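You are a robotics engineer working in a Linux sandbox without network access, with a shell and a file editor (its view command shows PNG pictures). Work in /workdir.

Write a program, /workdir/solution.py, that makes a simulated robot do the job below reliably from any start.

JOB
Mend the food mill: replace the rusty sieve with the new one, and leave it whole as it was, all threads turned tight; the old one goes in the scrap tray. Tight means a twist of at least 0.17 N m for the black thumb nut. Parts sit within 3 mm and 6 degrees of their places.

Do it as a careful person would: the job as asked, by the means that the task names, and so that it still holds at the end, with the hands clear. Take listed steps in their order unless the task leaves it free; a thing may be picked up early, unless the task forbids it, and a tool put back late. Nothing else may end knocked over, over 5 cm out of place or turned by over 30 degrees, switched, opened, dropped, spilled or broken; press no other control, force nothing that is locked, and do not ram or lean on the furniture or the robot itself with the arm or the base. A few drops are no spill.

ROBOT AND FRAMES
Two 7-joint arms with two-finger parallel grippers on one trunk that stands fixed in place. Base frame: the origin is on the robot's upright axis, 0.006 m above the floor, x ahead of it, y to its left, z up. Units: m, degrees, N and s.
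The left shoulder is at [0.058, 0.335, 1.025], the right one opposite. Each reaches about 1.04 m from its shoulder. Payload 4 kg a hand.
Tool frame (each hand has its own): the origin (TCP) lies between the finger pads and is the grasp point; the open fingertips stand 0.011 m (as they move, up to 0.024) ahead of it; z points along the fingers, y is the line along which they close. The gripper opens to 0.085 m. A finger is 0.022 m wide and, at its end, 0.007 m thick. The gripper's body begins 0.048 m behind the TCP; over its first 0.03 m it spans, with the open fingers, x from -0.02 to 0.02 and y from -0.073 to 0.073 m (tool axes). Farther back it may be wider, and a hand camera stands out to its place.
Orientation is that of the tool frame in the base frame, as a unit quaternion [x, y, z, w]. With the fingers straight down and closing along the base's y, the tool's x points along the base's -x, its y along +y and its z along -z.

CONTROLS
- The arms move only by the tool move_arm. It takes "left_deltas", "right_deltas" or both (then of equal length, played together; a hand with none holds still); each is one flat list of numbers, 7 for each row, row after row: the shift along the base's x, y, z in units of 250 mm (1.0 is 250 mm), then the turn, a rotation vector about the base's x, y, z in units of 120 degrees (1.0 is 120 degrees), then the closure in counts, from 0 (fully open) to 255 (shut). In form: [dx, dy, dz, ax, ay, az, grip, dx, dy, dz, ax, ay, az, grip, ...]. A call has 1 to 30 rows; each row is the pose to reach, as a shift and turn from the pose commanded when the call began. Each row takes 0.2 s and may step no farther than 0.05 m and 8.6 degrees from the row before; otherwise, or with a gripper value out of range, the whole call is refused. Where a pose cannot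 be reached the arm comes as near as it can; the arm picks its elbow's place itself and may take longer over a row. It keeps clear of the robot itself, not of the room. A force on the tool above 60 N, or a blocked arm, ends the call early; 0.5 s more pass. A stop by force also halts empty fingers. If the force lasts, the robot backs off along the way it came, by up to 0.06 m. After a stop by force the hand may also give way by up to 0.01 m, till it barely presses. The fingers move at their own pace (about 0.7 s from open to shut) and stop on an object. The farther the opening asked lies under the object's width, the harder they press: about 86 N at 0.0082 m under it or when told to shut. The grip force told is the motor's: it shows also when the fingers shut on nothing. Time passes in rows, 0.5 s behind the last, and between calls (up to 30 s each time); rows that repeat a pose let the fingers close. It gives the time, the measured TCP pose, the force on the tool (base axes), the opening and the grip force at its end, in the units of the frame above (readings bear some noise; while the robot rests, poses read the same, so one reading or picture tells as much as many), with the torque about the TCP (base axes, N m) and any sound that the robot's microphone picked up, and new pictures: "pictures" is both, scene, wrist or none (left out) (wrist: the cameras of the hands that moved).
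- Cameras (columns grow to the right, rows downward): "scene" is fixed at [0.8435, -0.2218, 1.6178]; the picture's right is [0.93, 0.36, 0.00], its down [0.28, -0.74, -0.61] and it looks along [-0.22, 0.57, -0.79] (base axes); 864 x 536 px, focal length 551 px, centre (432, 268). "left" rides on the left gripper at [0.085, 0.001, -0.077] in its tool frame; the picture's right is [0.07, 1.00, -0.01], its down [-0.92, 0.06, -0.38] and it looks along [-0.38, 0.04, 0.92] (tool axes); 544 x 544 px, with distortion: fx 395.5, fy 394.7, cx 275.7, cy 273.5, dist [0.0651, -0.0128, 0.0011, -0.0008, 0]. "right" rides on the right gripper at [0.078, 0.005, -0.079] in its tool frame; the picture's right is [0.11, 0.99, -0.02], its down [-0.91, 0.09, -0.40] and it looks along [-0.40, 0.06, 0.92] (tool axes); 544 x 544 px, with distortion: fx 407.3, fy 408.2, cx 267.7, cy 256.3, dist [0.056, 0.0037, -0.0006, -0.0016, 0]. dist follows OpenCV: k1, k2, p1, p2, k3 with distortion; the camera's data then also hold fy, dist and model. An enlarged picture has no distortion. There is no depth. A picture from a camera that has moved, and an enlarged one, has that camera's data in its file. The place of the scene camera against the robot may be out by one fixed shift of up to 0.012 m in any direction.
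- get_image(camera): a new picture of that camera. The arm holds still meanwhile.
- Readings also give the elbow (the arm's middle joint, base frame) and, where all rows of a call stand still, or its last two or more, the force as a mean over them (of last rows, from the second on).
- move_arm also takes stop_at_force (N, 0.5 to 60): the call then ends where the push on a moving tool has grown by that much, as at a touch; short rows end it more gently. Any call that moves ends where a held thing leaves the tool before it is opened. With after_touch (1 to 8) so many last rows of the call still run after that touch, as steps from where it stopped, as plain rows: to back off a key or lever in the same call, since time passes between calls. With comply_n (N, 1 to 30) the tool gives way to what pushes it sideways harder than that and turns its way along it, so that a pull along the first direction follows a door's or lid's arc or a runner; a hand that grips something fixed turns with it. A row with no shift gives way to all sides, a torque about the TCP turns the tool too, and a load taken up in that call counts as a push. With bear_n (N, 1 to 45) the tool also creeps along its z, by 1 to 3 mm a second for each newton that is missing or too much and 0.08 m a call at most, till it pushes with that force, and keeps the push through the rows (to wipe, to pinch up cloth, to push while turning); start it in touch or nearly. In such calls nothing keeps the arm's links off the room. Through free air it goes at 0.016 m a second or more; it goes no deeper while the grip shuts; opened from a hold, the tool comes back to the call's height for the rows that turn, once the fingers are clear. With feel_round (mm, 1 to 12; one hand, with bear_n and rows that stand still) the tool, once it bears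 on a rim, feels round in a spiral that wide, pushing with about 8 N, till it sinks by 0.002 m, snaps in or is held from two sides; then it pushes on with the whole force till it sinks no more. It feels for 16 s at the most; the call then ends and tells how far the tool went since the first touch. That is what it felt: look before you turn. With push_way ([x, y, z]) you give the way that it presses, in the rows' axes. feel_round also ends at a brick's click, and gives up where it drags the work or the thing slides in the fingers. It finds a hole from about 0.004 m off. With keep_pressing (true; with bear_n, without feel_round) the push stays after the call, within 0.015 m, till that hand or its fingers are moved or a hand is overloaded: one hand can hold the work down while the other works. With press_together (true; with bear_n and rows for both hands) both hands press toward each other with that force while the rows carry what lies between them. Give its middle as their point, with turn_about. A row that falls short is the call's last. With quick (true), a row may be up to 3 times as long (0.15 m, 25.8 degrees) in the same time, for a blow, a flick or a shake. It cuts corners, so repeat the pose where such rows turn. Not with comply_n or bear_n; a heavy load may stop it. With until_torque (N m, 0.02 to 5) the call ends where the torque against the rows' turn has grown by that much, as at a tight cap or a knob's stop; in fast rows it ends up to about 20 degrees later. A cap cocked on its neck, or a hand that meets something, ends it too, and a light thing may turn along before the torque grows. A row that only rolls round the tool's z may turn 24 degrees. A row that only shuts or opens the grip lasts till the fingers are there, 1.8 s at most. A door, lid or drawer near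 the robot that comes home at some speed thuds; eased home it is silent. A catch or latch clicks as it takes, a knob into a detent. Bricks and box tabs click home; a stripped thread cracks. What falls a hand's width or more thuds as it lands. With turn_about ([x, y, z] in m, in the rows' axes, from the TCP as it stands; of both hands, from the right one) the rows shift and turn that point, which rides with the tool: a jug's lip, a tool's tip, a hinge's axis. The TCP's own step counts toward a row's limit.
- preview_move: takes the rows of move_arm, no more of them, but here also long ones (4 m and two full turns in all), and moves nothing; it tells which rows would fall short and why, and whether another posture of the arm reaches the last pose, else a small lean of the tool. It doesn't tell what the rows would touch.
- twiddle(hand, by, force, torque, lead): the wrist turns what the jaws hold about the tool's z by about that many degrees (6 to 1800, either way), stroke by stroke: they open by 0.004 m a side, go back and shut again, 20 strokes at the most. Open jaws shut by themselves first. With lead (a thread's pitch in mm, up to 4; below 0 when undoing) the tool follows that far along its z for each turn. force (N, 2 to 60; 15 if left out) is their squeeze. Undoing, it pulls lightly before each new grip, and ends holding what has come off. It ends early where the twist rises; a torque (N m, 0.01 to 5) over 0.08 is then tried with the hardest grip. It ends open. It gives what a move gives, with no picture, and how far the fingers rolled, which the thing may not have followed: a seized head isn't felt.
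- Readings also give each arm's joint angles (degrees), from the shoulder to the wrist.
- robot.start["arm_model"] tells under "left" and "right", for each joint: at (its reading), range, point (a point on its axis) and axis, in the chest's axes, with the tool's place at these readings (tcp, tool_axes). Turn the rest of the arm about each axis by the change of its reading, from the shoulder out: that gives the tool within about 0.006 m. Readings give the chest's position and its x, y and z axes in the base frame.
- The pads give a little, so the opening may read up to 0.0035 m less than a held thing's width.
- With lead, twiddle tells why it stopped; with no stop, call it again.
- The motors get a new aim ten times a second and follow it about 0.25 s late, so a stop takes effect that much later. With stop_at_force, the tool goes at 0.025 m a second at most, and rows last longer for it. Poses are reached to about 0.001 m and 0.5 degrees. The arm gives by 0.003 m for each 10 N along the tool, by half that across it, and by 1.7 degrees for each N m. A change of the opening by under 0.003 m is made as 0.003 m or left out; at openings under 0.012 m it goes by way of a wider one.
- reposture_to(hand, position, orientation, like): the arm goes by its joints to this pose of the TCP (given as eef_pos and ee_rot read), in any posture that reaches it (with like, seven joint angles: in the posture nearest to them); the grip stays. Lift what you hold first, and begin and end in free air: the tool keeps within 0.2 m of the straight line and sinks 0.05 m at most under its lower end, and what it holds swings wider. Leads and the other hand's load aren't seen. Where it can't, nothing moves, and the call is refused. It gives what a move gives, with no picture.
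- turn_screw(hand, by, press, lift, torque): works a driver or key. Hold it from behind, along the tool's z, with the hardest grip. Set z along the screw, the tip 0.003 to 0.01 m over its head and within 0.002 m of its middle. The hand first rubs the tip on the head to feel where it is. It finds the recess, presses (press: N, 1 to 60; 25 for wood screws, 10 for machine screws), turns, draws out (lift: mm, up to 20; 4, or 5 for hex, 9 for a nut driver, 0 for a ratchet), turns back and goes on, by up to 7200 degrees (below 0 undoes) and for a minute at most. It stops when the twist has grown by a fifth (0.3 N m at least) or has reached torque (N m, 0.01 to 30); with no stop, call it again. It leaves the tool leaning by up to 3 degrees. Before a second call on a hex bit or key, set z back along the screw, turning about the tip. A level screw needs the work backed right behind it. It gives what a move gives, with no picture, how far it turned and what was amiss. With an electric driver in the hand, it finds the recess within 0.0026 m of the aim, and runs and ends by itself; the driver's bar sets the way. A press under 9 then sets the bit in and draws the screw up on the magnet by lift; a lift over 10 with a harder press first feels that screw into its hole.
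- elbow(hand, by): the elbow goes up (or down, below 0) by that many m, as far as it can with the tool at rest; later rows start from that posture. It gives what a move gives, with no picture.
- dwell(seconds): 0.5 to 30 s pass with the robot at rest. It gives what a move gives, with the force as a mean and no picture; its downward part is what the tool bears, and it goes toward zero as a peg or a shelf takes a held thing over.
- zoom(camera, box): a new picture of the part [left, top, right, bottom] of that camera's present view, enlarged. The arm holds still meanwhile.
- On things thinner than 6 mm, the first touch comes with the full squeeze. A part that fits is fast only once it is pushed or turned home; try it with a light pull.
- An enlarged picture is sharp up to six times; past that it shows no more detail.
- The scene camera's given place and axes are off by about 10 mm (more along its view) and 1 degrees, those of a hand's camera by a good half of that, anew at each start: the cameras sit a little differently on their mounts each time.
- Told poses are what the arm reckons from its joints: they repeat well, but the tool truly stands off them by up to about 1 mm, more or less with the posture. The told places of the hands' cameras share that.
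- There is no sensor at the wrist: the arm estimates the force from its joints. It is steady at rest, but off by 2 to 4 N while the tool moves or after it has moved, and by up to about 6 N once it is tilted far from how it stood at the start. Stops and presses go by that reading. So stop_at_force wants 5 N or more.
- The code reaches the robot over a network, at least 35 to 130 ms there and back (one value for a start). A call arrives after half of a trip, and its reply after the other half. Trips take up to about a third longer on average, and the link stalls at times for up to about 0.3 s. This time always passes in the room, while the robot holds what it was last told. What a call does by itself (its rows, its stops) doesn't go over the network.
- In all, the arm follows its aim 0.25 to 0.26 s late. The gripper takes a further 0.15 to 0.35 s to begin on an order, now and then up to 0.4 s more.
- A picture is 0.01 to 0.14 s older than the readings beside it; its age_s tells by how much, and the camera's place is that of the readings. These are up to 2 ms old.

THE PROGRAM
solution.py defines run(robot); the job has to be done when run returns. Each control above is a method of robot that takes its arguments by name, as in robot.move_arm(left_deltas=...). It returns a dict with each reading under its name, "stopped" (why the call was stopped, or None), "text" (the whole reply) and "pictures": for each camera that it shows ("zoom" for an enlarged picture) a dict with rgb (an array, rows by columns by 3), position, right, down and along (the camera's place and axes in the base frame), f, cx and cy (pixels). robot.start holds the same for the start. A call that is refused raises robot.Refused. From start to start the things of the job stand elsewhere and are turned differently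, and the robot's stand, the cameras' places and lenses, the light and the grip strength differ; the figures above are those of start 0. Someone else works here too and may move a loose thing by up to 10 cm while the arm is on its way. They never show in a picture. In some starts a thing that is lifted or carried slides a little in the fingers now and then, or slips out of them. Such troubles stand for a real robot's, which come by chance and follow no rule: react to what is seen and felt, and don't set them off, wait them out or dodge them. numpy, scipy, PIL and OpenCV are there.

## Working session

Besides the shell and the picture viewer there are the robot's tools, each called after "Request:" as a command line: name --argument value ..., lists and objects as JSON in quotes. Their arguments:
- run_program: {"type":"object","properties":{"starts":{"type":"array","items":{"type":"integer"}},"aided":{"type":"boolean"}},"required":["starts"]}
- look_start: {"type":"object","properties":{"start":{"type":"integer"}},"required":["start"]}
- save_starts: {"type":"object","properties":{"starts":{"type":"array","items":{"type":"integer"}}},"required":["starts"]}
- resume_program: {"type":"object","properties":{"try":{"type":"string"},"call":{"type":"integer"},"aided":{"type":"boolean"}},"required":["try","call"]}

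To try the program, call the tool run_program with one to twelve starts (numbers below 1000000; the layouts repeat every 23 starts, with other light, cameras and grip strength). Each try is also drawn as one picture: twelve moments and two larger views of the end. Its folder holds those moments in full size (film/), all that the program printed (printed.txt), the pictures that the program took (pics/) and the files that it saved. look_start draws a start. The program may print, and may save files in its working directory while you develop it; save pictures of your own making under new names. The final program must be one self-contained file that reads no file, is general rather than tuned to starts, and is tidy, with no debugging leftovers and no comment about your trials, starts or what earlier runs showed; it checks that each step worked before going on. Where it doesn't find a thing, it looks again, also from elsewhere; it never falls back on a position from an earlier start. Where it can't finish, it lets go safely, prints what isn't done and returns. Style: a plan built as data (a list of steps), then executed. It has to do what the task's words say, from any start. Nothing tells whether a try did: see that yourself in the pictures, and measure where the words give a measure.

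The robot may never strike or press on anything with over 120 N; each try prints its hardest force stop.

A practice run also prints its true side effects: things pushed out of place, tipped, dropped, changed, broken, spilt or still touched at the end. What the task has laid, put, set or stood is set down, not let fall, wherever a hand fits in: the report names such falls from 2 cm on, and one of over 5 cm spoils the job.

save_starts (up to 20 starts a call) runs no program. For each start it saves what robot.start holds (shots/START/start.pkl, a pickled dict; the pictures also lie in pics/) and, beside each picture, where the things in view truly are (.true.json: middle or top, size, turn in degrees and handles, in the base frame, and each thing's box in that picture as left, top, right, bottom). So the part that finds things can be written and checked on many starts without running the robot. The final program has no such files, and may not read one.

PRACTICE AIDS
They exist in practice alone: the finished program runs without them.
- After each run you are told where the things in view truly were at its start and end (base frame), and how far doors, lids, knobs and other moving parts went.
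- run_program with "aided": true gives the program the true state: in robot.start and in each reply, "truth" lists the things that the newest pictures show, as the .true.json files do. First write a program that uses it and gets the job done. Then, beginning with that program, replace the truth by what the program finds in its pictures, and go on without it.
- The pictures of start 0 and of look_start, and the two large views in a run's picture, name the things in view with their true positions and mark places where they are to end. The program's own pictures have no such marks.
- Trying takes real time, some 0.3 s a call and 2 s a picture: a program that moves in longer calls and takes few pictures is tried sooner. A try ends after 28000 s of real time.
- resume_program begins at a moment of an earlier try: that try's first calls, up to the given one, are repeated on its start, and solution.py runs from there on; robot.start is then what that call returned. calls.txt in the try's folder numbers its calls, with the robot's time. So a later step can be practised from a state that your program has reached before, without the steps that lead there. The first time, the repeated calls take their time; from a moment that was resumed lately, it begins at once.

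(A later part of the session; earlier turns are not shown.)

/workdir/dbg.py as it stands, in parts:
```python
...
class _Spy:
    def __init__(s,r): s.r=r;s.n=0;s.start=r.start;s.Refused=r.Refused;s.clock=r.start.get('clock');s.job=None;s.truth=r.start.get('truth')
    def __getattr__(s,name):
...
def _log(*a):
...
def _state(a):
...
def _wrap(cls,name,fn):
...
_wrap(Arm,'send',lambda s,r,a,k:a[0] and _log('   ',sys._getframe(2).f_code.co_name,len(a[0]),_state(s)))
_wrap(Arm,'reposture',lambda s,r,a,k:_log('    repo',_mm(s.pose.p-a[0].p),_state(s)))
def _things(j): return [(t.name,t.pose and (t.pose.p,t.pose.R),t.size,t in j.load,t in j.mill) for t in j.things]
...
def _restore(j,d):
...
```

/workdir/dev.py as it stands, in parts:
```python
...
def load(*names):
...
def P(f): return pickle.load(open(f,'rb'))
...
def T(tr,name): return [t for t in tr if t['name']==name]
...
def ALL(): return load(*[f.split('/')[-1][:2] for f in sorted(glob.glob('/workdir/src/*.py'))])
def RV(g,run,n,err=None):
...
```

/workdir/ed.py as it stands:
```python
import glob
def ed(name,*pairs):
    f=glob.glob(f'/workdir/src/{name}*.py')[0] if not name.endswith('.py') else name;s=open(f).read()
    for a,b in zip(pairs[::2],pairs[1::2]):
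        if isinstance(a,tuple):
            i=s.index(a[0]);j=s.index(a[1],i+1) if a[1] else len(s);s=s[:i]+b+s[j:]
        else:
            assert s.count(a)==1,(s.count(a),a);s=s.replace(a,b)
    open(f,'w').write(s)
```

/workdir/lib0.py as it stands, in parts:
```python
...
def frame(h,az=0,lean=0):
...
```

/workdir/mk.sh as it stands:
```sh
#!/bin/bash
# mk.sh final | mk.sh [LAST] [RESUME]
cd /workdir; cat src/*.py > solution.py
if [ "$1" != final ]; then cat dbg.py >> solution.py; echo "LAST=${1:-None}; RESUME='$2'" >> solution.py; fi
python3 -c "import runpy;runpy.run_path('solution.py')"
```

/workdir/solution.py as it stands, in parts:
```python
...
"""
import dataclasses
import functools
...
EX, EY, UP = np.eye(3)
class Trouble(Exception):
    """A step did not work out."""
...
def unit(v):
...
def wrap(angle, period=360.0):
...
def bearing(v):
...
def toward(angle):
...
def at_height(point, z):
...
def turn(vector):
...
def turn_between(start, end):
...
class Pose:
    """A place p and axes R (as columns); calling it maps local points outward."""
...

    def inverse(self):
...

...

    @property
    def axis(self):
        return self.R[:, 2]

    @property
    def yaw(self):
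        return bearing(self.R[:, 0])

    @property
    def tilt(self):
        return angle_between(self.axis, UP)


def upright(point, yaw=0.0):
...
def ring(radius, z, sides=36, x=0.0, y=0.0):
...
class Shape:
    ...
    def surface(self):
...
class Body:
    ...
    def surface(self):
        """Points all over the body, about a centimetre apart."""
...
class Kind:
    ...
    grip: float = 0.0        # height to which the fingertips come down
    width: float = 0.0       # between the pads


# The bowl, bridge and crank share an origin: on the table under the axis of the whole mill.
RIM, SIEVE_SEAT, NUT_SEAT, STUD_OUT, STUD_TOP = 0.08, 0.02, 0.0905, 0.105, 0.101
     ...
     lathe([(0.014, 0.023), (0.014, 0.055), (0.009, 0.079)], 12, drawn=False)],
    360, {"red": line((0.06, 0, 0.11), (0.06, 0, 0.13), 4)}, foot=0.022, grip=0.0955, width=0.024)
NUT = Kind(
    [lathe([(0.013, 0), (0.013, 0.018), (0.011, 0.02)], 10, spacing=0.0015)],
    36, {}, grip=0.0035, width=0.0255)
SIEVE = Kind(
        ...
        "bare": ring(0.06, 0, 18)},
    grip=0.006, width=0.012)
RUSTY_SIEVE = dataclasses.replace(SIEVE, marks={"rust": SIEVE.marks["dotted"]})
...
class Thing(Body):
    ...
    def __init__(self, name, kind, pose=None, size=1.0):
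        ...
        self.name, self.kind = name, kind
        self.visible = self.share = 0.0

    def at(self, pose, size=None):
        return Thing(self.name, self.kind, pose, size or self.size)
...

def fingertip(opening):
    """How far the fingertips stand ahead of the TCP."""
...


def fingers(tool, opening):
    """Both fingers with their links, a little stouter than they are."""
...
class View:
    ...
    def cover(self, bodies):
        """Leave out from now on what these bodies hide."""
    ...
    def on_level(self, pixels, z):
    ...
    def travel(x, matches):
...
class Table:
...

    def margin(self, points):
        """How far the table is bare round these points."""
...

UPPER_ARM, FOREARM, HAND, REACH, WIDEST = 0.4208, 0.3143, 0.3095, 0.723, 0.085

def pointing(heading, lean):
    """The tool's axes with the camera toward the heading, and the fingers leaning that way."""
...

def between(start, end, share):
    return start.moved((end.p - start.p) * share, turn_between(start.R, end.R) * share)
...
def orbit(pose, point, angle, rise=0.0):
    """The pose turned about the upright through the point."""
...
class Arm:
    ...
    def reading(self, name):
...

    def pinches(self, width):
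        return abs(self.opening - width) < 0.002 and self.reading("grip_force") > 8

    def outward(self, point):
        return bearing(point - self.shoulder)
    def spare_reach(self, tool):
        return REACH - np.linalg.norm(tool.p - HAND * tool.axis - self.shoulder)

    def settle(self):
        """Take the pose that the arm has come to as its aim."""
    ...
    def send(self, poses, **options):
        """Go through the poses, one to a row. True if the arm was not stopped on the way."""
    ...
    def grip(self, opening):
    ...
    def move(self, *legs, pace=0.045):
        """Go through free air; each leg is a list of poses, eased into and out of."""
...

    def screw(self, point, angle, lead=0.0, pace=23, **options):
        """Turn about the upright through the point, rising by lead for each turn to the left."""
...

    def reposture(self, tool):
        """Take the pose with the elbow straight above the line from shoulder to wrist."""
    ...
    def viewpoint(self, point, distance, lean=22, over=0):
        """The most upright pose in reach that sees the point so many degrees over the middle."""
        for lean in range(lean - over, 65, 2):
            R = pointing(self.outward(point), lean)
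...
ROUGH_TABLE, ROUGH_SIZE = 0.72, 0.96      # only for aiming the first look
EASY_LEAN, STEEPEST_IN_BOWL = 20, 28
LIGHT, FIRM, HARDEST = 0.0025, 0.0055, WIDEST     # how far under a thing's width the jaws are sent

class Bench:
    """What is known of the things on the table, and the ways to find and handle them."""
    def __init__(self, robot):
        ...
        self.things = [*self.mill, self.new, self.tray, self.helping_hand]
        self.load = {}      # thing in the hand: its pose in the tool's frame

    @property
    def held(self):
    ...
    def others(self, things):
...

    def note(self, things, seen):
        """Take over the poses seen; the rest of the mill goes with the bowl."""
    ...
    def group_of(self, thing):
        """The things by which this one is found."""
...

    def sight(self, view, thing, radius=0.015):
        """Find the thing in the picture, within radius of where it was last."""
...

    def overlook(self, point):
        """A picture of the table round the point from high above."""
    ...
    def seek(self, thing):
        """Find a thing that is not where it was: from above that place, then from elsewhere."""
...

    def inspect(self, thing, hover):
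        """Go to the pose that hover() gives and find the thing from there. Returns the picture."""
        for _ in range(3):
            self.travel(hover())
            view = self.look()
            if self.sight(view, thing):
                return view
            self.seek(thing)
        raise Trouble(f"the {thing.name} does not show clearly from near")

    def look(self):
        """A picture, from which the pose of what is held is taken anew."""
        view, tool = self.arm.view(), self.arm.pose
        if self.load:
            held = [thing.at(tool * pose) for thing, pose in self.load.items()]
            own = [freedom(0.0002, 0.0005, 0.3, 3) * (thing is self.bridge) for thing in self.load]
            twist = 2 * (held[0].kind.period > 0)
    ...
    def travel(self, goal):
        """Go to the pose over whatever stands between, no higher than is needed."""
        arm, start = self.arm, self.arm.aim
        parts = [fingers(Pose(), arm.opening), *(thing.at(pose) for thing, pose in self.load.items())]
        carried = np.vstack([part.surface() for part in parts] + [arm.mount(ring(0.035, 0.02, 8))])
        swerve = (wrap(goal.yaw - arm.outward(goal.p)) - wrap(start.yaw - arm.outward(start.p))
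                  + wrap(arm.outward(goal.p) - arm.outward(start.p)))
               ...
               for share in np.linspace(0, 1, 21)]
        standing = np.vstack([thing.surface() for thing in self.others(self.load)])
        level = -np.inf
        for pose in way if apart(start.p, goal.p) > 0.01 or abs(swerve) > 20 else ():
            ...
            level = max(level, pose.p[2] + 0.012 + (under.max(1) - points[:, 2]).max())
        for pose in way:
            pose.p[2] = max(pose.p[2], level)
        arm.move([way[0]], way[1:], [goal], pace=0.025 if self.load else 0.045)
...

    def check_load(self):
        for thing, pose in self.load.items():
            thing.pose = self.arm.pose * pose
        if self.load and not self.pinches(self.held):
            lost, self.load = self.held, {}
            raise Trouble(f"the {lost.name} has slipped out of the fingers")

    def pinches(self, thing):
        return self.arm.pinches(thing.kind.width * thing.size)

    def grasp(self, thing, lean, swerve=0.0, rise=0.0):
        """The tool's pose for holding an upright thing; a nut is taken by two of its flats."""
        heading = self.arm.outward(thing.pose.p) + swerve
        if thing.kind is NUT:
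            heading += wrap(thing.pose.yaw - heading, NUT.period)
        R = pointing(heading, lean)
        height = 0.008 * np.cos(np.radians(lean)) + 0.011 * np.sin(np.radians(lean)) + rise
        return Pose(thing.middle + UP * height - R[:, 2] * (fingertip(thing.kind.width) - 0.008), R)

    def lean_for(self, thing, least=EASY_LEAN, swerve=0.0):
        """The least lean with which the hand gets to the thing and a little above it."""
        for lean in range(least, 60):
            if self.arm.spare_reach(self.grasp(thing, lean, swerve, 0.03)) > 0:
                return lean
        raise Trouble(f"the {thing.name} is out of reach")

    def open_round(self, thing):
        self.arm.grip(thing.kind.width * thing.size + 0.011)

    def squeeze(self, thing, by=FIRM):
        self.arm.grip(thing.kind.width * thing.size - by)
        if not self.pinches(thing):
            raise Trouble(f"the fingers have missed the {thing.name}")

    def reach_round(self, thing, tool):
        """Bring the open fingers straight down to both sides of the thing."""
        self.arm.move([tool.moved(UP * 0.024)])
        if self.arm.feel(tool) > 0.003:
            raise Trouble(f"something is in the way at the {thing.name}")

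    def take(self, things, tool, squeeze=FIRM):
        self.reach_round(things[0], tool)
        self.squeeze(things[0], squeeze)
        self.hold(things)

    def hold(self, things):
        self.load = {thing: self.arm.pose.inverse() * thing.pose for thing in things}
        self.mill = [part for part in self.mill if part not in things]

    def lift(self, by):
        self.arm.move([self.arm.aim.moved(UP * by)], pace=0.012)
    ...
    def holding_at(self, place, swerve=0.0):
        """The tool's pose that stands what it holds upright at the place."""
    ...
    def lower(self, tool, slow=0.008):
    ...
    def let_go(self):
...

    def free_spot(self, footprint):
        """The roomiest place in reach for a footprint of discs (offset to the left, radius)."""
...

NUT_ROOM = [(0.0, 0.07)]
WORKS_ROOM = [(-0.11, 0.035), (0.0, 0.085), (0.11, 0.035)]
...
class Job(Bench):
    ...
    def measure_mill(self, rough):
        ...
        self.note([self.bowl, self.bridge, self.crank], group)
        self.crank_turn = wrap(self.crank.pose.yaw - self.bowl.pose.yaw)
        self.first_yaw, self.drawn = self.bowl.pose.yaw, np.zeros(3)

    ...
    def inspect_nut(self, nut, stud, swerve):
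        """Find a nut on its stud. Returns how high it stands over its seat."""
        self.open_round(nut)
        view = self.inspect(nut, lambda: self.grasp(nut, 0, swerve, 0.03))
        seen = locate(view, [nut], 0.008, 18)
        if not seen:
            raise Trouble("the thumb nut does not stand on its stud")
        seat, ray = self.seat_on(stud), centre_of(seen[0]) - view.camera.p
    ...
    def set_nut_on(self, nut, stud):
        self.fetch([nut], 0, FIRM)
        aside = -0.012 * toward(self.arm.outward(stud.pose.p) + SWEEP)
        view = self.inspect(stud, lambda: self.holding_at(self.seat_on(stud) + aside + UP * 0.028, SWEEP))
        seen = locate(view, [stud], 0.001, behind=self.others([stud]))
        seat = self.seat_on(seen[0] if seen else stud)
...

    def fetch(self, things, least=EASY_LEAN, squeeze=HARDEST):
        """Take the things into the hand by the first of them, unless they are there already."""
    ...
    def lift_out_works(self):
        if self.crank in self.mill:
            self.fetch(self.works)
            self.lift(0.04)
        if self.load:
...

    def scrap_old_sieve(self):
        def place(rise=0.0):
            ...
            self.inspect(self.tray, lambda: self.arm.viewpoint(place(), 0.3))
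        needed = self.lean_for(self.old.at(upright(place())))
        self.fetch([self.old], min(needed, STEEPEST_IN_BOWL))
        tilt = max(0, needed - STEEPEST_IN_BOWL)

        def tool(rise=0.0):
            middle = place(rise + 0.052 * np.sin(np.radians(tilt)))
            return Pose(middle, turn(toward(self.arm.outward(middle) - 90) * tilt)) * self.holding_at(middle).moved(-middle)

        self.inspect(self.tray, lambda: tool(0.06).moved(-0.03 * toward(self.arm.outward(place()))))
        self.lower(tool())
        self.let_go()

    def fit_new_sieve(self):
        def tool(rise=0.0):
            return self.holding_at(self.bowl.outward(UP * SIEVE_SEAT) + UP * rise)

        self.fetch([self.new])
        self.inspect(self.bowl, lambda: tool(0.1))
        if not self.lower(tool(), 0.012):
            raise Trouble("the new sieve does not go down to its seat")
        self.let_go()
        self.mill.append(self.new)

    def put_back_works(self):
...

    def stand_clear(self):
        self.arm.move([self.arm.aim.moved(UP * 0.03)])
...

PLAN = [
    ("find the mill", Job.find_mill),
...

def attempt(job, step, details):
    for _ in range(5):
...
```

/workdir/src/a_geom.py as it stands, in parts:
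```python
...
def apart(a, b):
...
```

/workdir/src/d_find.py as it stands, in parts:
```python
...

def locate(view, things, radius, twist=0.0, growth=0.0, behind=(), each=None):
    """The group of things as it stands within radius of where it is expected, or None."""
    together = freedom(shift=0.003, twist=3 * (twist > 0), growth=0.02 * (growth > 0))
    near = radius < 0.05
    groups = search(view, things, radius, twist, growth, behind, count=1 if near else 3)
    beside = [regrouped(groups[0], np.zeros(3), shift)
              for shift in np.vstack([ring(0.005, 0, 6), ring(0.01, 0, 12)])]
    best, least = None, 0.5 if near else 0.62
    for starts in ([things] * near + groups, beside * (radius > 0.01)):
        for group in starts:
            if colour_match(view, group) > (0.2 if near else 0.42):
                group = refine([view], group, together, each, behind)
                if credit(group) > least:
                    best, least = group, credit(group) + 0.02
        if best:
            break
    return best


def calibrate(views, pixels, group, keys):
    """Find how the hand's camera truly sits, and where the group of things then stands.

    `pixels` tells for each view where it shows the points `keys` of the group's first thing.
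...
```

```bash
cd /workdir && cat > t19.py <<'E'
from dev import *
G=ALL();globals().update(G)
class R: start=P('shots/1/start.pkl')
j=Job(R);rough=j.glimpse_mill(View(R.start['pictures']['scene']));print(rough.p,rough.yaw)
v=RV(G,'027_start1',4);b=T(v.truth,'blue mill bridge')[0];print(b)
rng=np.random.default_rng(0)
for k in range(12):
    r0=rough if k==0 else rough.moved(np.r_[rng.normal(size=2)*0.01,0],UP*rng.normal()*4)
    group=[Thing('bowl',BOWL,r0,ROUGH_SIZE),Thing('bridge',BRIDGE,r0,ROUGH_SIZE)]
    o=[]
    for g in search(v,group,0.16,40,0.12,count=1):
        c=colour_match(v,g);r=refine([v],g,freedom(0.003,twist=3,growth=0.02));r2=refine([v],r,freedom(0.003,0.01,1,2,0.03))
        o.append('c%.2f s%.2f s2%.2f sz%.3f %.3f d%.0f yaw %.1f'%(c[0],credit(r),credit(r2),g[0].size,r[0].size,1000*apart(r[0].pose.p,b['centre']),r[0].pose.yaw))
    print(k,' | '.join(o))
E
OMP_NUM_THREADS=1 python3 t19.py
```

```text
[0.56842105 0.592      0.72      ] -45.00000000000002
{'name': 'blue mill bridge', 'centre': [0.583, 0.553, 0.795], 'size': [0.021, 0.228, 0.01], 'yaw': -48.0, 'tilt': 0, 'foot_top_z': [0.79, 0.8]}
0 c0.90 s0.54 s20.55 sz0.853 0.860 d5 yaw -49.0
1 c0.90 s0.54 s20.55 sz0.853 0.860 d5 yaw -49.0
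2 c0.95 s0.54 s20.54 sz0.891 0.889 d2 yaw -48.5
3 c0.95 s0.54 s20.54 sz0.875 0.889 d2 yaw -48.5
4 c0.95 s0.54 s20.54 sz0.886 0.889 d2 yaw -48.5
5 c0.90 s0.54 s20.55 sz0.857 0.860 d5 yaw -49.0
6 c0.95 s0.54 s20.54 sz0.886 0.889 d2 yaw -48.5
7 c0.90 s0.54 s20.55 sz0.857 0.860 d5 yaw -49.0
8 c0.91 s0.54 s20.55 sz0.857 0.860 d5 yaw -49.0
9 c0.90 s0.54 s20.55 sz0.857 0.860 d5 yaw -49.0
10 c0.91 s0.54 s20.55 sz0.853 0.860 d5 yaw -49.0
11 c0.90 s0.54 s20.55 sz0.853 0.860 d5 yaw -49.0
```

```bash
cd /workdir && python3 - <<'E'
import re,numpy as np
o=''
for l in open('runs/027_start22/log.txt'):
    if ' STEP ' in l: o+='\n'+l.split()[3]+': '
    m=re.search(r'(\w+) (\d+) l p\(.* j(\[.*\])',l)
    if m and m[1]!='grip': j=eval(m[3]);o+='%s%d/%d/%d '%(m[1][0],j[0],j[2],j[6])
print(o)
E
```

```text
0: 
1: m-14/21/6 m-15/21/8 f-15/20/9 m0/46/-86 m0/48/-90 
2: m-3/27/13 
3: m-9/27/17 m-9/27/17 
4: m-40/-2/117 m-42/-5/124 f-42/-4/123 s-35/7/91 s-3/76/-82 s-70/-64/87 s-7/62/-88 s-69/-62/88 s-6/67/-86 s-70/-65/87 s-6/67/-86 s-70/-65/87 s-5/67/-86 s-70/-67/86 s-7/62/-88 s-69/-63/88 s-6/67/-86 s-70/-66/87 s-6/65/-87 s-69/-63/89 s-6/65/-87 s-69/-63/88 s-6/65/-88 m-6/65/-88 m-34/31/38 m-35/30/39 f-36/29/40 m-33/33/36 
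5: m-16/5/100 m-16/4/102 f-17/4/102 s-12/13/67 s10/67/-92 s-42/-56/97 s7/58/-95 s-43/-61/95 s8/62/-94 s-43/-61/95 s8/62/-94 s-43/-61/95 s8/62/-94 s-43/-59/96 s6/57/-96 s-44/-64/94 s8/62/-94 s-43/-59/96 s6/57/-96 s-44/-64/94 s8/62/-94 s-42/-59/96 s7/58/-96 m7/58/-96 m-43/33/29 m-43/33/30 f-44/32/30 m-43/34/28 
6: 
7: m-8/29/26 m-11/25/29 f-13/22/32 m-10/27/28 m-38/32/23 m-39/31/23 f-39/30/24 m-38/33/23 
8: m8/25/17 m-15/20/33 m-18/15/37 f-21/11/38 m8/23/20 m6/22/19 f6/22/18 m7/22/18 
9: m2/13/29 m-1/8/31 f-3/5/32 m-10/26/29 m-19/14/37 f-20/12/38 m-17/17/35 
10: m-38/33/20 m-38/32/21 f-39/31/22 m-10/29/25 m-13/23/31 f-16/19/33 m-12/25/32 
11: m-3/35/21 
12: m-42/34/28 m-42/34/28 f-43/34/30 m6/57/-98 m7/58/-96 f7/58/-95 s-44/-63/94 s8/63/-94 s-43/-59/95 s7/59/-95 s-42/-58/95 s7/59/-95 s-42/-58/95 s8/59/-95 s-43/-60/95 s9/64/-93 s-42/-55/96 s7/59/-95 s-17/3/128 s10/70/-90 s-4/30/98 s-5/28/102 m-5/28/102 m2/44/38 
13: m-22/51/47 m-23/50/48 f-25/47/51 m-3/77/-85 m-3/77/-83 f-3/77/-83 s-68/-59/89 s-5/66/-87 s-70/-66/85 s-6/65/-88 s-69/-62/87 s-5/66/-87 s-68/-59/88 s-5/66/-87 s-68/-59/88 s-5/66/-87 s-68/-60/88 s-6/66/-87 s-9/56/-45 s-9/55/-39 s-2/79/-64 s-22/29/162 s-2/80/-63 s-10/54/77 s-10/53/83 s-1/84/-84 s-2/83/-82 s-2/83/-77 m-2/84/-77 m-5/67/24 
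14: 
15: m10/82/-74 m10/79/-72 f10/78/-71 m8/66/37 m10/71/33 
16: m10/72/31 m21/83/39 
```

View /workdir/runs/027_start22/film.png

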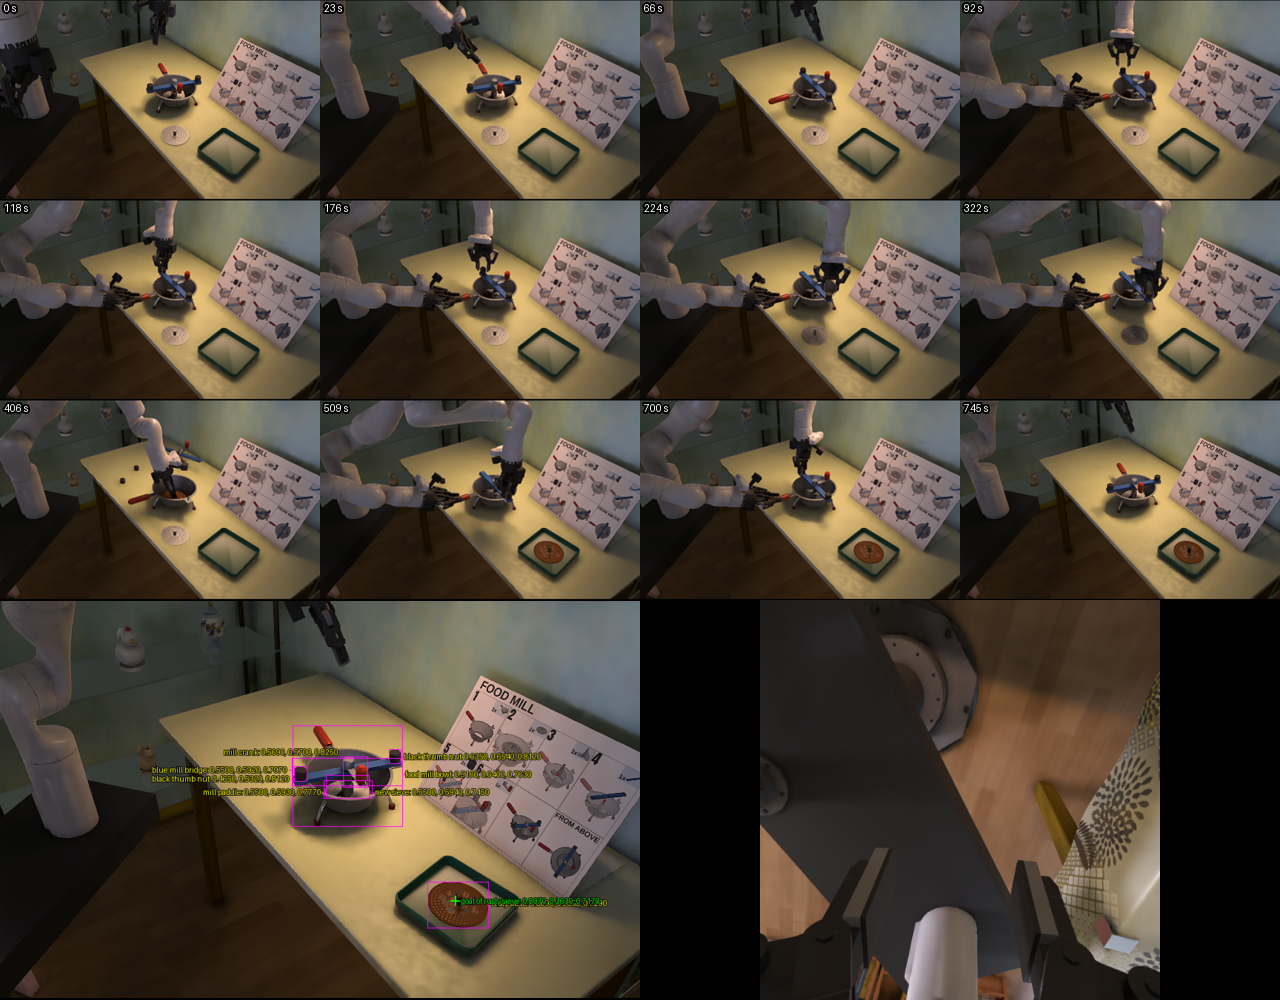

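```bash
cd /workdir && rm -rf src_027 && cp -r src src_027 && python3 - <<'E'
from ed import ed
ed('b_',
'''    width: float = 0.0       # between the pads
''','''    width: float = 0.0       # between the pads
    room: tuple = ((0.0, 0.07),)     # discs (offset to the left, radius) that it needs when put by
    falls: tuple = ()                # poses other than upright in which it may come to lie
''',
'''4)}, foot=0.022, grip=0.0955, width=0.024)''','''4)}, foot=0.022, grip=0.0955, width=0.024,
    room=((-0.11, 0.035), (0.0, 0.085), (0.11, 0.035)))''',
'''    36, {}, grip=0.0035, width=0.0255)''','''    36, {}, grip=0.0035, width=0.0255,
    falls=(Pose((-0.01, 0, 0.0124), np.eye(3)[[2, 0, 1]]), Pose(UP * 0.02, turn(EX * 180))))''',
'''    grip=0.006, width=0.012)''','''    grip=0.006, width=0.012, falls=(Pose(UP * SIEVE_SEAT), Pose(UP * 0.016, turn(EX * 16))))''',
'''        self.visible = self.share = 0.0
''','''        self.visible = self.share = 0.0
        self.astray = False      # it has fallen, or is not where it was left
''',
('    @property\n    def middle','def fingertip'),
'''    @property
    def middle(self):
        return self.outward(UP * self.kind.grip)

    @property
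    def period(self):
        """The turn about the upright after which it looks the same."""
        return self.kind.period if abs(self.pose.axis[2]) > 0.99 else 360


''')
ed('d_',
('def locate(','def calibrate'),
'''def locate(view, things, radius, twist=0.0, growth=0.0, behind=(), each=None):
    """The group of things as it stands within radius of where it is expected, or None."""
    together = freedom(shift=0.003, twist=3 * (twist > 0), growth=0.02 * (growth > 0))
    near = radius < 0.05
    groups = search(view, things, radius, twist, growth, behind, count=1 if near else 3)
    pivot = centre_of(groups[0][0])
    groups += [regrouped(groups[0], pivot, growth=by) for by in (-0.06, -0.03, 0.03, 0.06) if growth]
    beside = [regrouped(groups[0], pivot, by) for by in (*ring(0.005, 0, 6), *ring(0.01, 0, 12))]
    best, least = None, 0.5 if near or len(things) > 1 else 0.62
    for starts in ([things] * near + groups, beside * (radius > 0.01)):
        for group in starts:
            if colour_match(view, group) > (0.2 if near else 0.42):
                group = refine([view], group, together, each, behind)
                if credit(group) > least:
                    best, least = group, credit(group) + 0.02
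        if best:
            break
    return best


''',
('    def margin(',None),
'''    def depth(self, region, points):
        """How deep these points lie within a region of the map."""
        index = np.round((points - self.cells[0, 0])[..., :2] / self.CELL).astype(int)
        rows, columns = np.moveaxis(np.clip(index, 0, len(region) - 1), -1, 0)
        return ndimage.distance_transform_edt(region)[rows, columns] * self.CELL

    def margin(self, points):
        """How far the table is bare round these points."""
        return self.depth(self.bare, points)

    def beyond(self, view):
        """The pixels that are far from any bare part of the table."""
        pixels = np.dstack(np.indices(view.rgb.shape[:2])[::-1])
        return self.depth(~self.bare, view.on_level(pixels, self.height)) > 0.04


''') if False else None
s=open('src/d_find.py').read();i=s.index('def locate(');k=s.index('def calibrate')
open('src/d_find.py','w').write(s[:i]+'''def locate(view, things, radius, twist=0.0, growth=0.0, behind=(), each=None):
    """The group of things as it stands within radius of where it is expected, or None."""
    together = freedom(shift=0.003, twist=3 * (twist > 0), growth=0.02 * (growth > 0))
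    near = radius < 0.05
    groups = search(view, things, radius, twist, growth, behind, count=1 if near else 3)
    pivot = centre_of(groups[0][0])
    if growth:
        groups += [regrouped(groups[0], pivot, growth=by) for by in (-0.06, -0.03, 0.03, 0.06)]
    beside = [regrouped(groups[0], pivot, by) for by in (*ring(0.005, 0, 6), *ring(0.01, 0, 12))]
    best, least = None, 0.5 if near or len(things) > 1 else 0.62
    for starts in ([things] * near + groups, beside * (radius > 0.01)):
        for group in starts:
            if colour_match(view, group) > (0.2 if near else 0.42):
                group = refine([view], group, together, each, behind)
                if credit(group) > least:
                    best, least = group, credit(group) + 0.02
        if best:
            break
    return best


'''+s[k:])
ed('e_',('    def margin(',None),
'''    def depth(self, region, points):
        """How deep these points lie within a region of the map."""
        index = np.round((points - self.cells[0, 0])[..., :2] / self.CELL).astype(int)
        rows, columns = np.moveaxis(np.clip(index, 0, len(region) - 1), -1, 0)
        return ndimage.distance_transform_edt(region)[rows, columns] * self.CELL

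    def margin(self, points):
        """How far the table is bare round these points."""
        return self.depth(self.bare, points)

    def beyond(self, view):
        """The pixels that are far from any bare part of the table."""
        pixels = np.dstack(np.indices(view.rgb.shape[:2])[::-1])
        return self.depth(~self.bare, view.on_level(pixels, self.height)) > 0.05


''')
ed('f_',
'''    def outward(self, point):''','''    @property
    def hull(self):
        """Points all over the hand, in the tool's frame."""
        return np.vstack([fingers(Pose(), self.opening).surface(), self.mount(ring(0.035, 0.02, 8)),
                          *(ring(0.045, z, 10) for z in (-0.09, -0.13, -0.17, -0.21))])

    def outward(self, point):''',
('    def screw(','    def reposture'),
'''    def screw(self, point, angle, lead=0.0, pace=12, **options):
        """Turn about the upright through the point, rising by lead for each turn to the left."""
        pace = pace if self.aim.tilt > 179.5 else min(pace, 8)
        angles = np.linspace(0, angle, int(abs(angle) / pace) + 2)[1:]
        return self.send([orbit(self.aim, point, a, lead * a / 360) for a in angles], **options)

    def raise_elbow(self):
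        """Bring the elbow back up if it has strayed to one side."""
        if abs(self.reading("joint angles")[2]) > 45:
            with contextlib.suppress(self.robot.Refused):
                self.reply = self.robot.elbow(hand=self.side, by=0.2)
                self.settle()

''')
ed('a_','import dataclasses','import contextlib\nimport dataclasses')
ed('g_',
('EASY_LEAN, STEEPEST_IN_BOWL','class Bench'),
'''BACK_LEAN, EASY_LEAN, STEEPEST_IN_BOWL, STEEPEST = -25, 20, 28, 55
FIRM, HARDEST = 0.0055, WIDEST            # how far under a thing's width the jaws are sent


def lean_of(held):
    """The lean of the tool at which a thing with this pose in the tool's frame stands upright."""
    return np.degrees(np.arctan2(held.axis[0], -held.axis[2]))


def rise_over(points, standing, margin, floor=0.0):
    """How far the points have to rise to be above all that stands within margin of them."""
    tops = np.where(apart(points[:, None], standing) < margin, standing[:, 2], floor).max(1)
    return (tops - points[:, 2]).max()


''',
'''    def note(self''','''    def standing(self, things):
        """Points all over the other things."""
        return np.vstack([thing.surface() for thing in self.others(things)])

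    def note(self''',
('    def sight(','    def overlook'),
'''    def guesses(self, thing):
        """The ways in which a thing, with those by which it is found, may stand now."""
        if thing is self.tray and not self.load:
            return [[thing.at(thing.pose, ROUGH_SIZE)]]
        if thing.astray and thing.kind.falls and thing not in self.mill:
            ground = upright(at_height(centre_of(thing), self.table.height))
            return [[thing.at(ground * Pose(rest.p * thing.size, rest.R))]
                    for rest in (Pose(), *thing.kind.falls)]
        return [self.group_of(thing)]

    def sight(self, view, thing, radius=0.015):
        """Find the thing in the picture, within radius of where it was last."""
        group, best = self.group_of(thing), None
        behind = self.others(self.mill if thing in self.mill and radius > 0.05 else group)
        growth = 0.1 * (thing is self.tray and not self.load)
        if radius > 0.05 and not group[0].kind.marks:
            view.cover(behind)
            view.covered |= self.table.beyond(view)
        for fallen, guess in enumerate(self.guesses(thing)):
            twist = 8 if len(group) > 1 and radius < 0.05 else guess[0].period / 2
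            own = [freedom(0.0003, twist=0.3 if part in self.mill else 5) * (part is self.bridge)
                   + freedom(rise=0.008, tilt=6) * (fallen and part.kind is not NUT)
                   for part in group]
            seen = locate(view, guess, radius, twist, growth, behind, own)
            if seen and (not best or credit(seen) > credit(best) + 0.04):
                best = seen
        if best and thing is self.new and self.old in self.mill:
            best = best if apart(best[0].pose.p, self.bowl.pose.p) > 0.06 else None
        if best:
            self.note(group, best)
        return bool(best)

''',
('    def inspect(','    def look('),
'''    def inspect(self, thing, hover):
        """Go to the pose that hover() gives and find the thing from there. Returns the picture."""
        for _ in range(3):
            if thing.astray:
                opening = self.arm.asked
                self.seek(thing)
                self.arm.grip(opening)
            self.travel(hover())
            view = self.look()
            thing.astray = not self.sight(view, thing)
            if not thing.astray:
                return view
        raise Trouble(f"the {thing.name} does not show clearly from near")

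''',
('        arm, start = self.arm, self.arm.aim','        swerve = (wrap'),
'''        self.arm.raise_elbow()
        arm, start = self.arm, self.arm.aim
        carried = np.vstack([arm.hull, *(thing.at(pose).surface() for thing, pose in self.load.items())])
''',
('        standing = np.vstack([thing.surface() for thing in self.others(self.load)])\n        level','        for pose in way:\n'),
'''        standing, level = self.standing(self.load), -np.inf
        if apart(start.p, goal.p) > 0.01 or abs(swerve) > 20:
            level = max(pose.p[2] + rise_over(pose(carried), standing, 0.025, self.table.height)
                        for pose in way) + 0.012
''',
('    def check_load(','    def pinches'),
'''    def check_load(self):
        for thing, pose in self.load.items():
            thing.pose = self.arm.pose * pose
        if self.load and not self.pinches(self.held):
            name = self.held.name
            self.lose_load()
            raise Trouble(f"the {name} has slipped out of the fingers")

    def lose_load(self):
        """Take what was held to lie somewhere under the hand."""
        for thing, pose in self.load.items():
            place = at_height(self.arm.pose(pose.p), self.table.height - thing.kind.foot * thing.size)
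            thing.pose, thing.astray = upright(place, (self.arm.pose * pose).yaw), True
        self.load = {}

''',
('    def grasp(','    def open_round'),
'''    def grasp(self, thing, lean, swerve=0.0, rise=0.0):
        """The tool's pose for holding a thing; a nut is taken by two of its flats."""
        heading, point = self.arm.outward(thing.pose.p) + swerve, thing.middle
        if thing.kind is NUT:
            lying = abs(thing.pose.axis[2]) < 0.5
            heading += (wrap(bearing(thing.pose.axis) - heading, 180) if lying
                        else wrap(thing.pose.yaw - heading, NUT.period))
            point = thing.outward(UP * 0.01) - UP * thing.size * (0.009 if lying else 0.0065)
        R = pointing(heading, lean)
        height = 0.008 * np.cos(np.radians(lean)) + 0.011 * np.sin(np.radians(abs(lean))) + rise
        return Pose(point + UP * height - R[:, 2] * (fingertip(thing.kind.width) - 0.008), R)

    def lean_for(self, thing, least=EASY_LEAN):
        """The least lean with which the hand gets to the thing and a little above it."""
        for lean in range(least, 65):
            if self.arm.spare_reach(self.grasp(thing, lean, rise=0.03)) > 0:
                return lean
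        raise Trouble(f"the {thing.name} is out of reach")

    def best_grasp(self, things, lean):
        """A grasp in reach and clear of all else, with this lean against the thing or near it."""
        thing, hull, standing = things[0], self.arm.hull, self.standing(things)
        usual = self.grasp(thing, self.lean_for(thing, lean))
        if apart(thing.pose.p, self.bowl.pose.p) < 0.03:
            return usual

        def awkwardness(tool):
            swerve = wrap(tool.yaw - self.arm.outward(tool.p))
            return (abs(lean_of(tool.inverse() * thing.pose) - lean) + abs(swerve) / 8
                    + 100 * (abs(swerve) > 150))

        tools = [self.grasp(thing, other, swerve) for swerve in range(-144, 145, 36)
                 for other in range(BACK_LEAN, 1 + (STEEPEST if abs(swerve) < 45 else 25), 5)]
        for tool in sorted([usual, *tools], key=awkwardness):
            if (self.arm.spare_reach(tool.moved(UP * 0.03)) > 0
                    and rise_over(tool(hull), standing, 0.012) < -0.003):
                return tool
        return usual

''',
('    def free_spot(',None),
'''    def free_spot(self, tool_at):
        """The roomiest place for what is held; tool_at(place) is the pose that puts it there."""
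        arm, table, standing = self.arm, self.table, self.standing(self.load)
        spots = table.cells[::2, ::2][table.bare[::2, ::2]]
        spots = np.array([spot for spot in spots[apart(spots, self.bowl.pose.p) < 0.5]
                          if arm.spare_reach(tool_at(spot + UP * 0.12)) > 0
                          and apart(spot, arm.shoulder) < self.held.kind.farthest]).reshape(-1, 3)
        outward = unit((spots - arm.shoulder) * (1, 1, 0))
        tall = cKDTree(standing[standing[:, 2] > table.height + 0.04, :2])
        room = [tall.query((spots - 0.13 * outward)[:, :2])[0] - 0.08] * (
            lean_of(self.load[self.held]) > STEEPEST_IN_BOWL + 5)
        for offset, radius in self.held.kind.room:
            centres = spots + offset * np.cross(UP, outward)
            room += [table.margin(centres) - radius,
                     cKDTree(standing[:, :2]).query(centres[:, :2])[0] - radius - 0.02]
        room = np.min(room, axis=0)
        if not np.any(room > -0.02):
            raise Trouble("there is no room on the table")
        return spots[(np.minimum(room, 0.03) - 0.1 * apart(spots, arm.aim.p) - (room < -0.02)).argmax()]

    def park(self):
        """Stand what is held on a bare part of the table, as nearly upright as the hand can."""
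        thing, lean = self.held, lean_of(self.load[self.held])
        askew = not BACK_LEAN <= lean <= STEEPEST and thing.kind is NUT

        def tool_at(spot):
            if askew:
                return self.grasp(thing.at(upright(spot)), np.clip(lean, BACK_LEAN, STEEPEST))
            return self.holding_at(spot - UP * thing.kind.foot * thing.size)

        spot = self.free_spot(tool_at)
        self.travel(tool_at(spot + UP * 0.018))
        self.look()
        if not self.lower(tool_at(spot)):
            raise Trouble(f"the {thing.name} does not come down to the table")
        self.let_go()
        thing.astray = askew

    def find_near(self, things, lean):
        """Find things from just above them, with the fingers ready."""
        thing = things[0]
        rise = UP * (0.03 if thing.kind is NUT else 0.06)
        self.open_round(thing)
        view = self.inspect(thing, lambda: self.best_grasp(things, lean).moved(rise))
        if thing in self.mill:
            seen = locate(view, [thing], 0.004, thing.period / 2, behind=self.others([thing]))
            if not seen:
                raise Trouble(f"the {thing.name} is not in its place in the mill")
            self.note([thing], seen)

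    def fetch(self, things, lean, steepest, squeeze=HARDEST):
        """Get things into the hand; held at too great a lean, they are put by and taken anew."""
        thing = things[0]
        for _ in range(5):
            if not self.load:
                self.find_near(things, lean)
                tool = self.best_grasp(things, lean)
                if np.linalg.norm(turn_between(self.arm.aim.R, tool.R)) > 20:
                    self.travel(tool.moved(UP * 0.03))
                self.take(things, tool, squeeze)
            if -10 <= lean_of(self.load[thing]) <= steepest:
                return
            self.park()
        raise Trouble(f"the {thing.name} cannot be taken upright")


''')
ed('b_','    falls: tuple','    farthest: float = 0.76           # from the shoulder, when put by\n    falls: tuple','grip=0.0035, width=0.0255,','grip=0.0035, width=0.0255, farthest=0.69,')
ed('h_',
('NUT_ROOM =','SWEEP ='),'',
"        self.crank_turn = wrap(self.crank.pose.yaw - self.bowl.pose.yaw)\n","",
'''        self.open_round(nut)
        self.arm.screw(''','''        self.open_round(nut)
        square = self.grasp(nut, 0, self.swerve_at(nut))
        if self.arm.aim.tilt < 179 or np.linalg.norm(square.p - self.arm.aim.p) > 0.002:
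            self.arm.move([square])
        self.arm.screw(''',
'''        if self.load:
            self.park(NUT_ROOM)
''','''        self.put_by([nut], 0)
''',
'        self.fetch([nut], 0, FIRM)\n','        self.fetch([nut], 0, 10, FIRM)\n',
'''        seen = locate(view, [stud], 0.001''','''        if abs(lean_of(self.load[nut])) > 10:
            raise Trouble("the thumb nut has slid in the fingers")
        seen = locate(view, [stud], 0.001''',
'''        self.load = {}
        self.mill.append(nut)''','''        self.load, nut.pose = {}, upright(at_height(seat, nut.pose.p[2]), nut.pose.yaw)
        self.mill.append(nut)''',
('    def fetch(','    def scrap_old_sieve'),
'''    def put_by(self, things, lean):
        """Stand what is held on the table, and see where it has come to be."""
        if self.load:
            self.park()
        self.find_near(things, lean)

    def lift_out_works(self):
        if self.crank in self.mill:
            self.fetch(self.works, EASY_LEAN, STEEPEST)
            self.lift(0.04)
        self.put_by(self.works, EASY_LEAN)

''',
('        needed = self.lean_for(self.old','    def fit_new_sieve'),
'''        needed = self.lean_for(self.old.at(upright(place())))
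        self.fetch([self.old], min(needed, STEEPEST_IN_BOWL), STEEPEST)

        def tool(rise=0.0):
            """Where the tray is far, the sieve is tipped and set down on its near edge."""
            tilt = max(0, self.lean_for(self.old.at(upright(place())), 0) - lean_of(self.load[self.old]))
            middle = place(rise + 0.052 * np.sin(np.radians(tilt)))
            tipped = Pose(middle, turn(toward(self.arm.outward(middle) - 90) * tilt))
            return tipped * self.holding_at(middle).moved(-middle)

        self.inspect(self.tray, lambda: tool(0.06).moved(-0.03 * toward(self.arm.outward(place()))))
        self.lower(tool())
        self.let_go()
        self.old.pose = upright(place())
        self.inspect(self.old, lambda: self.arm.viewpoint(place(), 0.3))
        self.inspect(self.tray, lambda: self.arm.aim)
        if apart(self.old.pose.p, place()) > 0.03 or self.old.pose.tilt > 8:
            raise Trouble("the rusty sieve does not lie in the scrap tray")

''',
'self.fetch([self.new])','self.fetch([self.new], EASY_LEAN, STEEPEST_IN_BOWL + 2)',
'''        self.mill.append(self.new)
''','''        self.inspect(self.new, lambda: self.arm.viewpoint(self.bowl.pose.p, 0.24))
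        if apart(self.new.pose.p, self.bowl.pose.p) > 0.004 or self.new.pose.tilt > 5:
            raise Trouble("the new sieve does not lie in its seat")
        self.mill.append(self.new)
''',
'''        self.fetch(self.works)
        self.inspect''','''        self.fetch(self.works, EASY_LEAN, STEEPEST)
        self.inspect''',
'''            self.load = {}
        if not self.load:''','''            self.lose_load()
        if not self.load:''',
('    def stand_clear','PLAN = ['),
'''    def empty_hand(self):
        if self.load:
            self.park()

    def stand_clear(self):
        if self.table:
            self.lift(0.03)
            self.overlook(self.bowl.pose.p)


''',
('def attempt(',None),
'''WIND_UP = [Job.empty_hand, Job.release_handle, Job.stand_clear]


def attempt(job, step, details=()):
    """Do a step, beginning it again after each trouble. False if it does not work out."""
    for _ in range(6):
        try:
            step(job, *details)
            return True
        except (Trouble, job.robot.Refused) as trouble:
            print(f"Trouble: {trouble}")
            with contextlib.suppress(Trouble, job.robot.Refused):
                job.recover()
    return False


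def run(robot):
    job = Job(robot)
    for index, (_, step, *details) in enumerate(PLAN):
        if not attempt(job, step, details):
            for last_step in WIND_UP:
                attempt(job, last_step)
            print("Not done:", "; ".join(title for title, *_ in PLAN[index:]))
            return
    print("The mill is mended.")
''',
']\n\n\nWIND_UP',']\nWIND_UP')
ed('dbg.py',"_wrap(Arm,'reposture'","_wrap(Arm,'raise_elbow',lambda s,r,a,k:_S.last=='elbow' and _log('    elbow 0',_state(s)))\n_wrap(Arm,'reposture'",
"s.n+=1;","s.n+=1;s.last=name;","s.job=None;","s.job=None;s.last=None;")
E
cat > exp.py <<'E'

def run(robot):
    global _S
    _S=_Spy(robot);d=pickle.load(open('/workdir/runs/'+RESUME,'rb'));now=robot.start;_S.start=d['start']
    j=_S.job=Job(_S);_restore(j,d);a=j.arm
    nut=j.nuts[0];rng=np.random.default_rng(1)
    try:
      for k in range(5):
        if not attempt(j,lambda j:j.fetch([nut],0,10,FIRM)): break
        _log('STEP',k,'drop')
        if k==4: j.park();break
        t=a.aim.moved(UP*0.09);a.move([t],[Pose(t.p,pointing(a.outward(t.p)+rng.uniform(-60,60),rng.uniform(25,45)))])
        a.grip(0.04);j.lose_load();j.recover()
    except Exception: _log(traceback.format_exc());print(traceback.format_exc()[-700:])
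E
./mk.sh None 027_start22/state7.pkl; cat exp.py >> solution.py
```

```text
(no output)
```

Request:
resume_program --try "027_start22" --call 139 --aided true

```text
start 22: the program ran to its end; ended at 374 s after 6 calls; force stops 0; side effects: fm nut1 is still touched; picture: runs/028_start22/film.png
truly, at the start (base frame, m): food mill bowl middle [0.519, 0.638, 0.763], turned -56.0 degrees; new sieve middle [0.608, 0.393, 0.725], turned -70.0 degrees; mill paddle middle [0.551, 0.59, 0.777], turned -56.0 degrees; blue mill bridge middle [0.551, 0.591, 0.797], turned -56.0 degrees; black thumb nut middle [0.465, 0.532, 0.812], turned -56.0 degrees; black thumb nut middle [0.638, 0.649, 0.814], turned 46.0 degrees; mill crank middle [0.568, 0.566, 0.825], turned -56.0 degrees; rusty sieve middle [0.551, 0.591, 0.745], turned -56.0 degrees; scrap top [0.807, 0.363, 0.717], turned -29.0 degrees; tablecloth clip middle [0.645, -0.016, 0.735], turned 51.0 degrees
truly, at the end (base frame, m): food mill bowl middle [0.512, 0.551, 0.763], turned 45.0 degrees; new sieve middle [0.608, 0.393, 0.725], turned -70.0 degrees; mill paddle middle [0.552, 0.592, 0.777], turned 48.0 degrees; blue mill bridge middle [0.552, 0.591, 0.797], turned 45.0 degrees; black thumb nut middle [0.303, 0.792, 0.723], turned -63.0 degrees; black thumb nut middle [0.287, 0.67, 0.816], turned 38.0 degrees; mill crank middle [0.572, 0.614, 0.825], turned 48.0 degrees; rusty sieve middle [0.552, 0.592, 0.745], turned 45.0 degrees; scrap top [0.807, 0.363, 0.717], turned -29.0 degrees
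Traceback (most recent call last):
  File "solution.py", line 1724, in run
    t=a.aim.moved(UP*0.09);a.move([t],[Pose(t.p,pointing(a.outward(t.p)+rng.uniform(-60,60),rng.uniform(25,45)))])
                           ~~~~~~^^^^^^^^^^^^^^^^^^^^^^^^^^^^^^^^^^^^^^^^^^^^^^^^^^^^^^^^^^^^^^^^^^^^^^^^^^^^^^^^^
  File "solution.py", line 810, in move
    if not self.send(poses[1:]):
           ~~~~~~~~~^^^^^^^^^^^
  File "solution.py", line 1650, in g
    r=f(s,*a,**k);fn(s,r,a,k);return r
  File "solution.py", line 786, in send
    raise Trouble("a place is out of reach")
<run_path>.Trouble: a place is out of reach
```

```bash
cd /workdir && cut -c1-330 runs/028_start22/log.txt | head -12; wc -l src/*
```

```text
140 365     move 5 l p(282.7 662.0 770.8) e(1.1 -0.1 0.1) r0.4 F[0, 1, 0] Tz0.01 w36.4 g0 j[-34, 40, 32, 116, -38, 33, 32]
141 365   view
141 365   seen thumb nut (281.2 661.7 713.5) yaw -11.8 tilt 0.1 size 1.002 share 0.75 err(-0.8 0.7 0.5) true yaw 42.0 tilt 0
142 367     move 2 l p(281.7 662.5 764.1) e(0.5 0.8 -0.6) r0.4 F[1, 0, 2] Tz0.02 w36.4 g0 j[-35, 41, 31, 116, -38, 33, 33]
143 369     feel 9 l p(281.5 662.1 740.2) e(0.3 0.4 -0.5) r0.4 F[1, 0, 1] Tz0.06 w36.4 g0 j[-37, 44, 27, 117, -41, 29, 36]
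144 370     grip 1 l p(281.6 662.2 740.4) e(0.4 0.5 -0.3) r0.4 F[1, 0, 1] Tz0.05 w25.5 g46 j[-37, 44, 27, 117, -41, 29, 36]
144 370   held thumb nut (-0.7 -0.1 23.4) [ 0.001 -0.001 -1.   ]
144 370 STEP 0 drop
145 374 TROUBLE a place is out of reach
145 374 Traceback (most recent call last):
  File "solution.py", line 1724, in run
    t=a.aim.moved(UP*0.09);a.move([t],[Pose(t.p,pointing(a.outward(t.p)+rng.uniform(-60,60),rng.uniform(25,45)))])
  222 src/a_geom.py
  114 src/b_models.py
  177 src/c_view.py
  148 src/d_find.py
   45 src/e_table.py
  157 src/f_arm.py
  359 src/g_bench.py
  400 src/h_job.py
 1622 total
```

```bash
cd /workdir && python3 - <<'E'
from ed import ed
ed('f_',
'UPPER_ARM, FOREARM, HAND, REACH, WIDEST = 0.4208, 0.3143, 0.3095, 0.723, 0.085',
'''UPPER_ARM, FOREARM, HAND, WIDEST = 0.4208, 0.3143, 0.3095, 0.085
FOLDED, REACH = 0.29, 0.723               # least and greatest distance from shoulder to wrist''',
'''        return REACH - np.linalg.norm(tool.p - HAND * tool.axis - self.shoulder)''',
'''        span = np.linalg.norm(tool.p - HAND * tool.axis - self.shoulder)
        return min(REACH - span, span - FOLDED)''',
'''def between(''','''def leans_near(lean):
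    return sorted(range(-10, 65), key=lambda other: abs(other - lean))


def between(''',
'''"""The most upright pose in reach that sees the point so many degrees over the middle."""
        for lean in range(lean - over, 65, 2):''','''"""A pose in reach that sees the point so many degrees over the picture's middle."""
        for lean in leans_near(lean - over):''')
ed('g_',
('    def lean_for(','                return lean'),
'''    def lean_for(self, thing, wanted=EASY_LEAN):
        """The nearest lean with which the hand gets to the thing and a little above it."""
        for lean in leans_near(wanted):
            if self.arm.spare_reach(self.grasp(thing, lean, rise=0.03)) > 0:
''')
ed('exp.py',"t=a.aim.moved(UP*0.09);a.move([t],[Pose(t.p,pointing(a.outward(t.p)+rng.uniform(-60,60),rng.uniform(25,45)))])",
"p=np.array([0.43,0.80,j.table.height+0.1]);j.travel(Pose(p,pointing(a.outward(p)+rng.uniform(-60,60),rng.uniform(30,40))))")
E
./mk.sh None 027_start22/state7.pkl; cat exp.py >> solution.py
```

```text
(no output)
```

Request:
resume_program --try "027_start22" --call 139 --aided true

```text
start 22: the program ran to its end; ended at 447 s after 47 calls; force stops 0; side effects: fm nut0 is still touched; picture: runs/029_start22/film.png
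truly, at the start (base frame, m): food mill bowl middle [0.519, 0.638, 0.763], turned -56.0 degrees; new sieve middle [0.608, 0.393, 0.725], turned -70.0 degrees; mill paddle middle [0.551, 0.59, 0.777], turned -56.0 degrees; blue mill bridge middle [0.551, 0.591, 0.797], turned -56.0 degrees; black thumb nut middle [0.465, 0.532, 0.812], turned -56.0 degrees; black thumb nut middle [0.638, 0.649, 0.814], turned 46.0 degrees; mill crank middle [0.568, 0.566, 0.825], turned -56.0 degrees; rusty sieve middle [0.551, 0.591, 0.745], turned -56.0 degrees; scrap top [0.807, 0.363, 0.717], turned -29.0 degrees; tablecloth clip middle [0.645, -0.016, 0.735], turned 51.0 degrees
truly, at the end (base frame, m): 
^^^^^^^
  File "solution.py", line 1727, in <lambda>
    if not attempt(j,lambda j:j.fetch([nut],0,10,FIRM)): break
                              ~~~~~~~^^^^^^^^^^^^^^^^^
  File "solution.py", line 1225, in fetch
    self.park()
    ~~~~~~~~~^^
  File "solution.py", line 1193, in park
    spot = self.free_spot(tool_at)
  File "solution.py", line 1172, in free_spot
    room = [tall.query((spots - 0.13 * outward)[:, :2])[0] - 0.08] * (
           ~~~~~~~~~~~~~~~~~~~~~~~~~~~~~~~~~~~~~~~~~~~~~~~~~~~~~~~~^~~
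        lean_of(self.load[self.held]) > STEEPEST_IN_BOWL + 5)
        ~~~~~~~~~~~~~~~~~~~~~~~~~~~~~~~~~~~~~~~~~~~~~~~~~~~~~
TypeError: can't multiply sequence by non-int of type 'numpy.bool'
```

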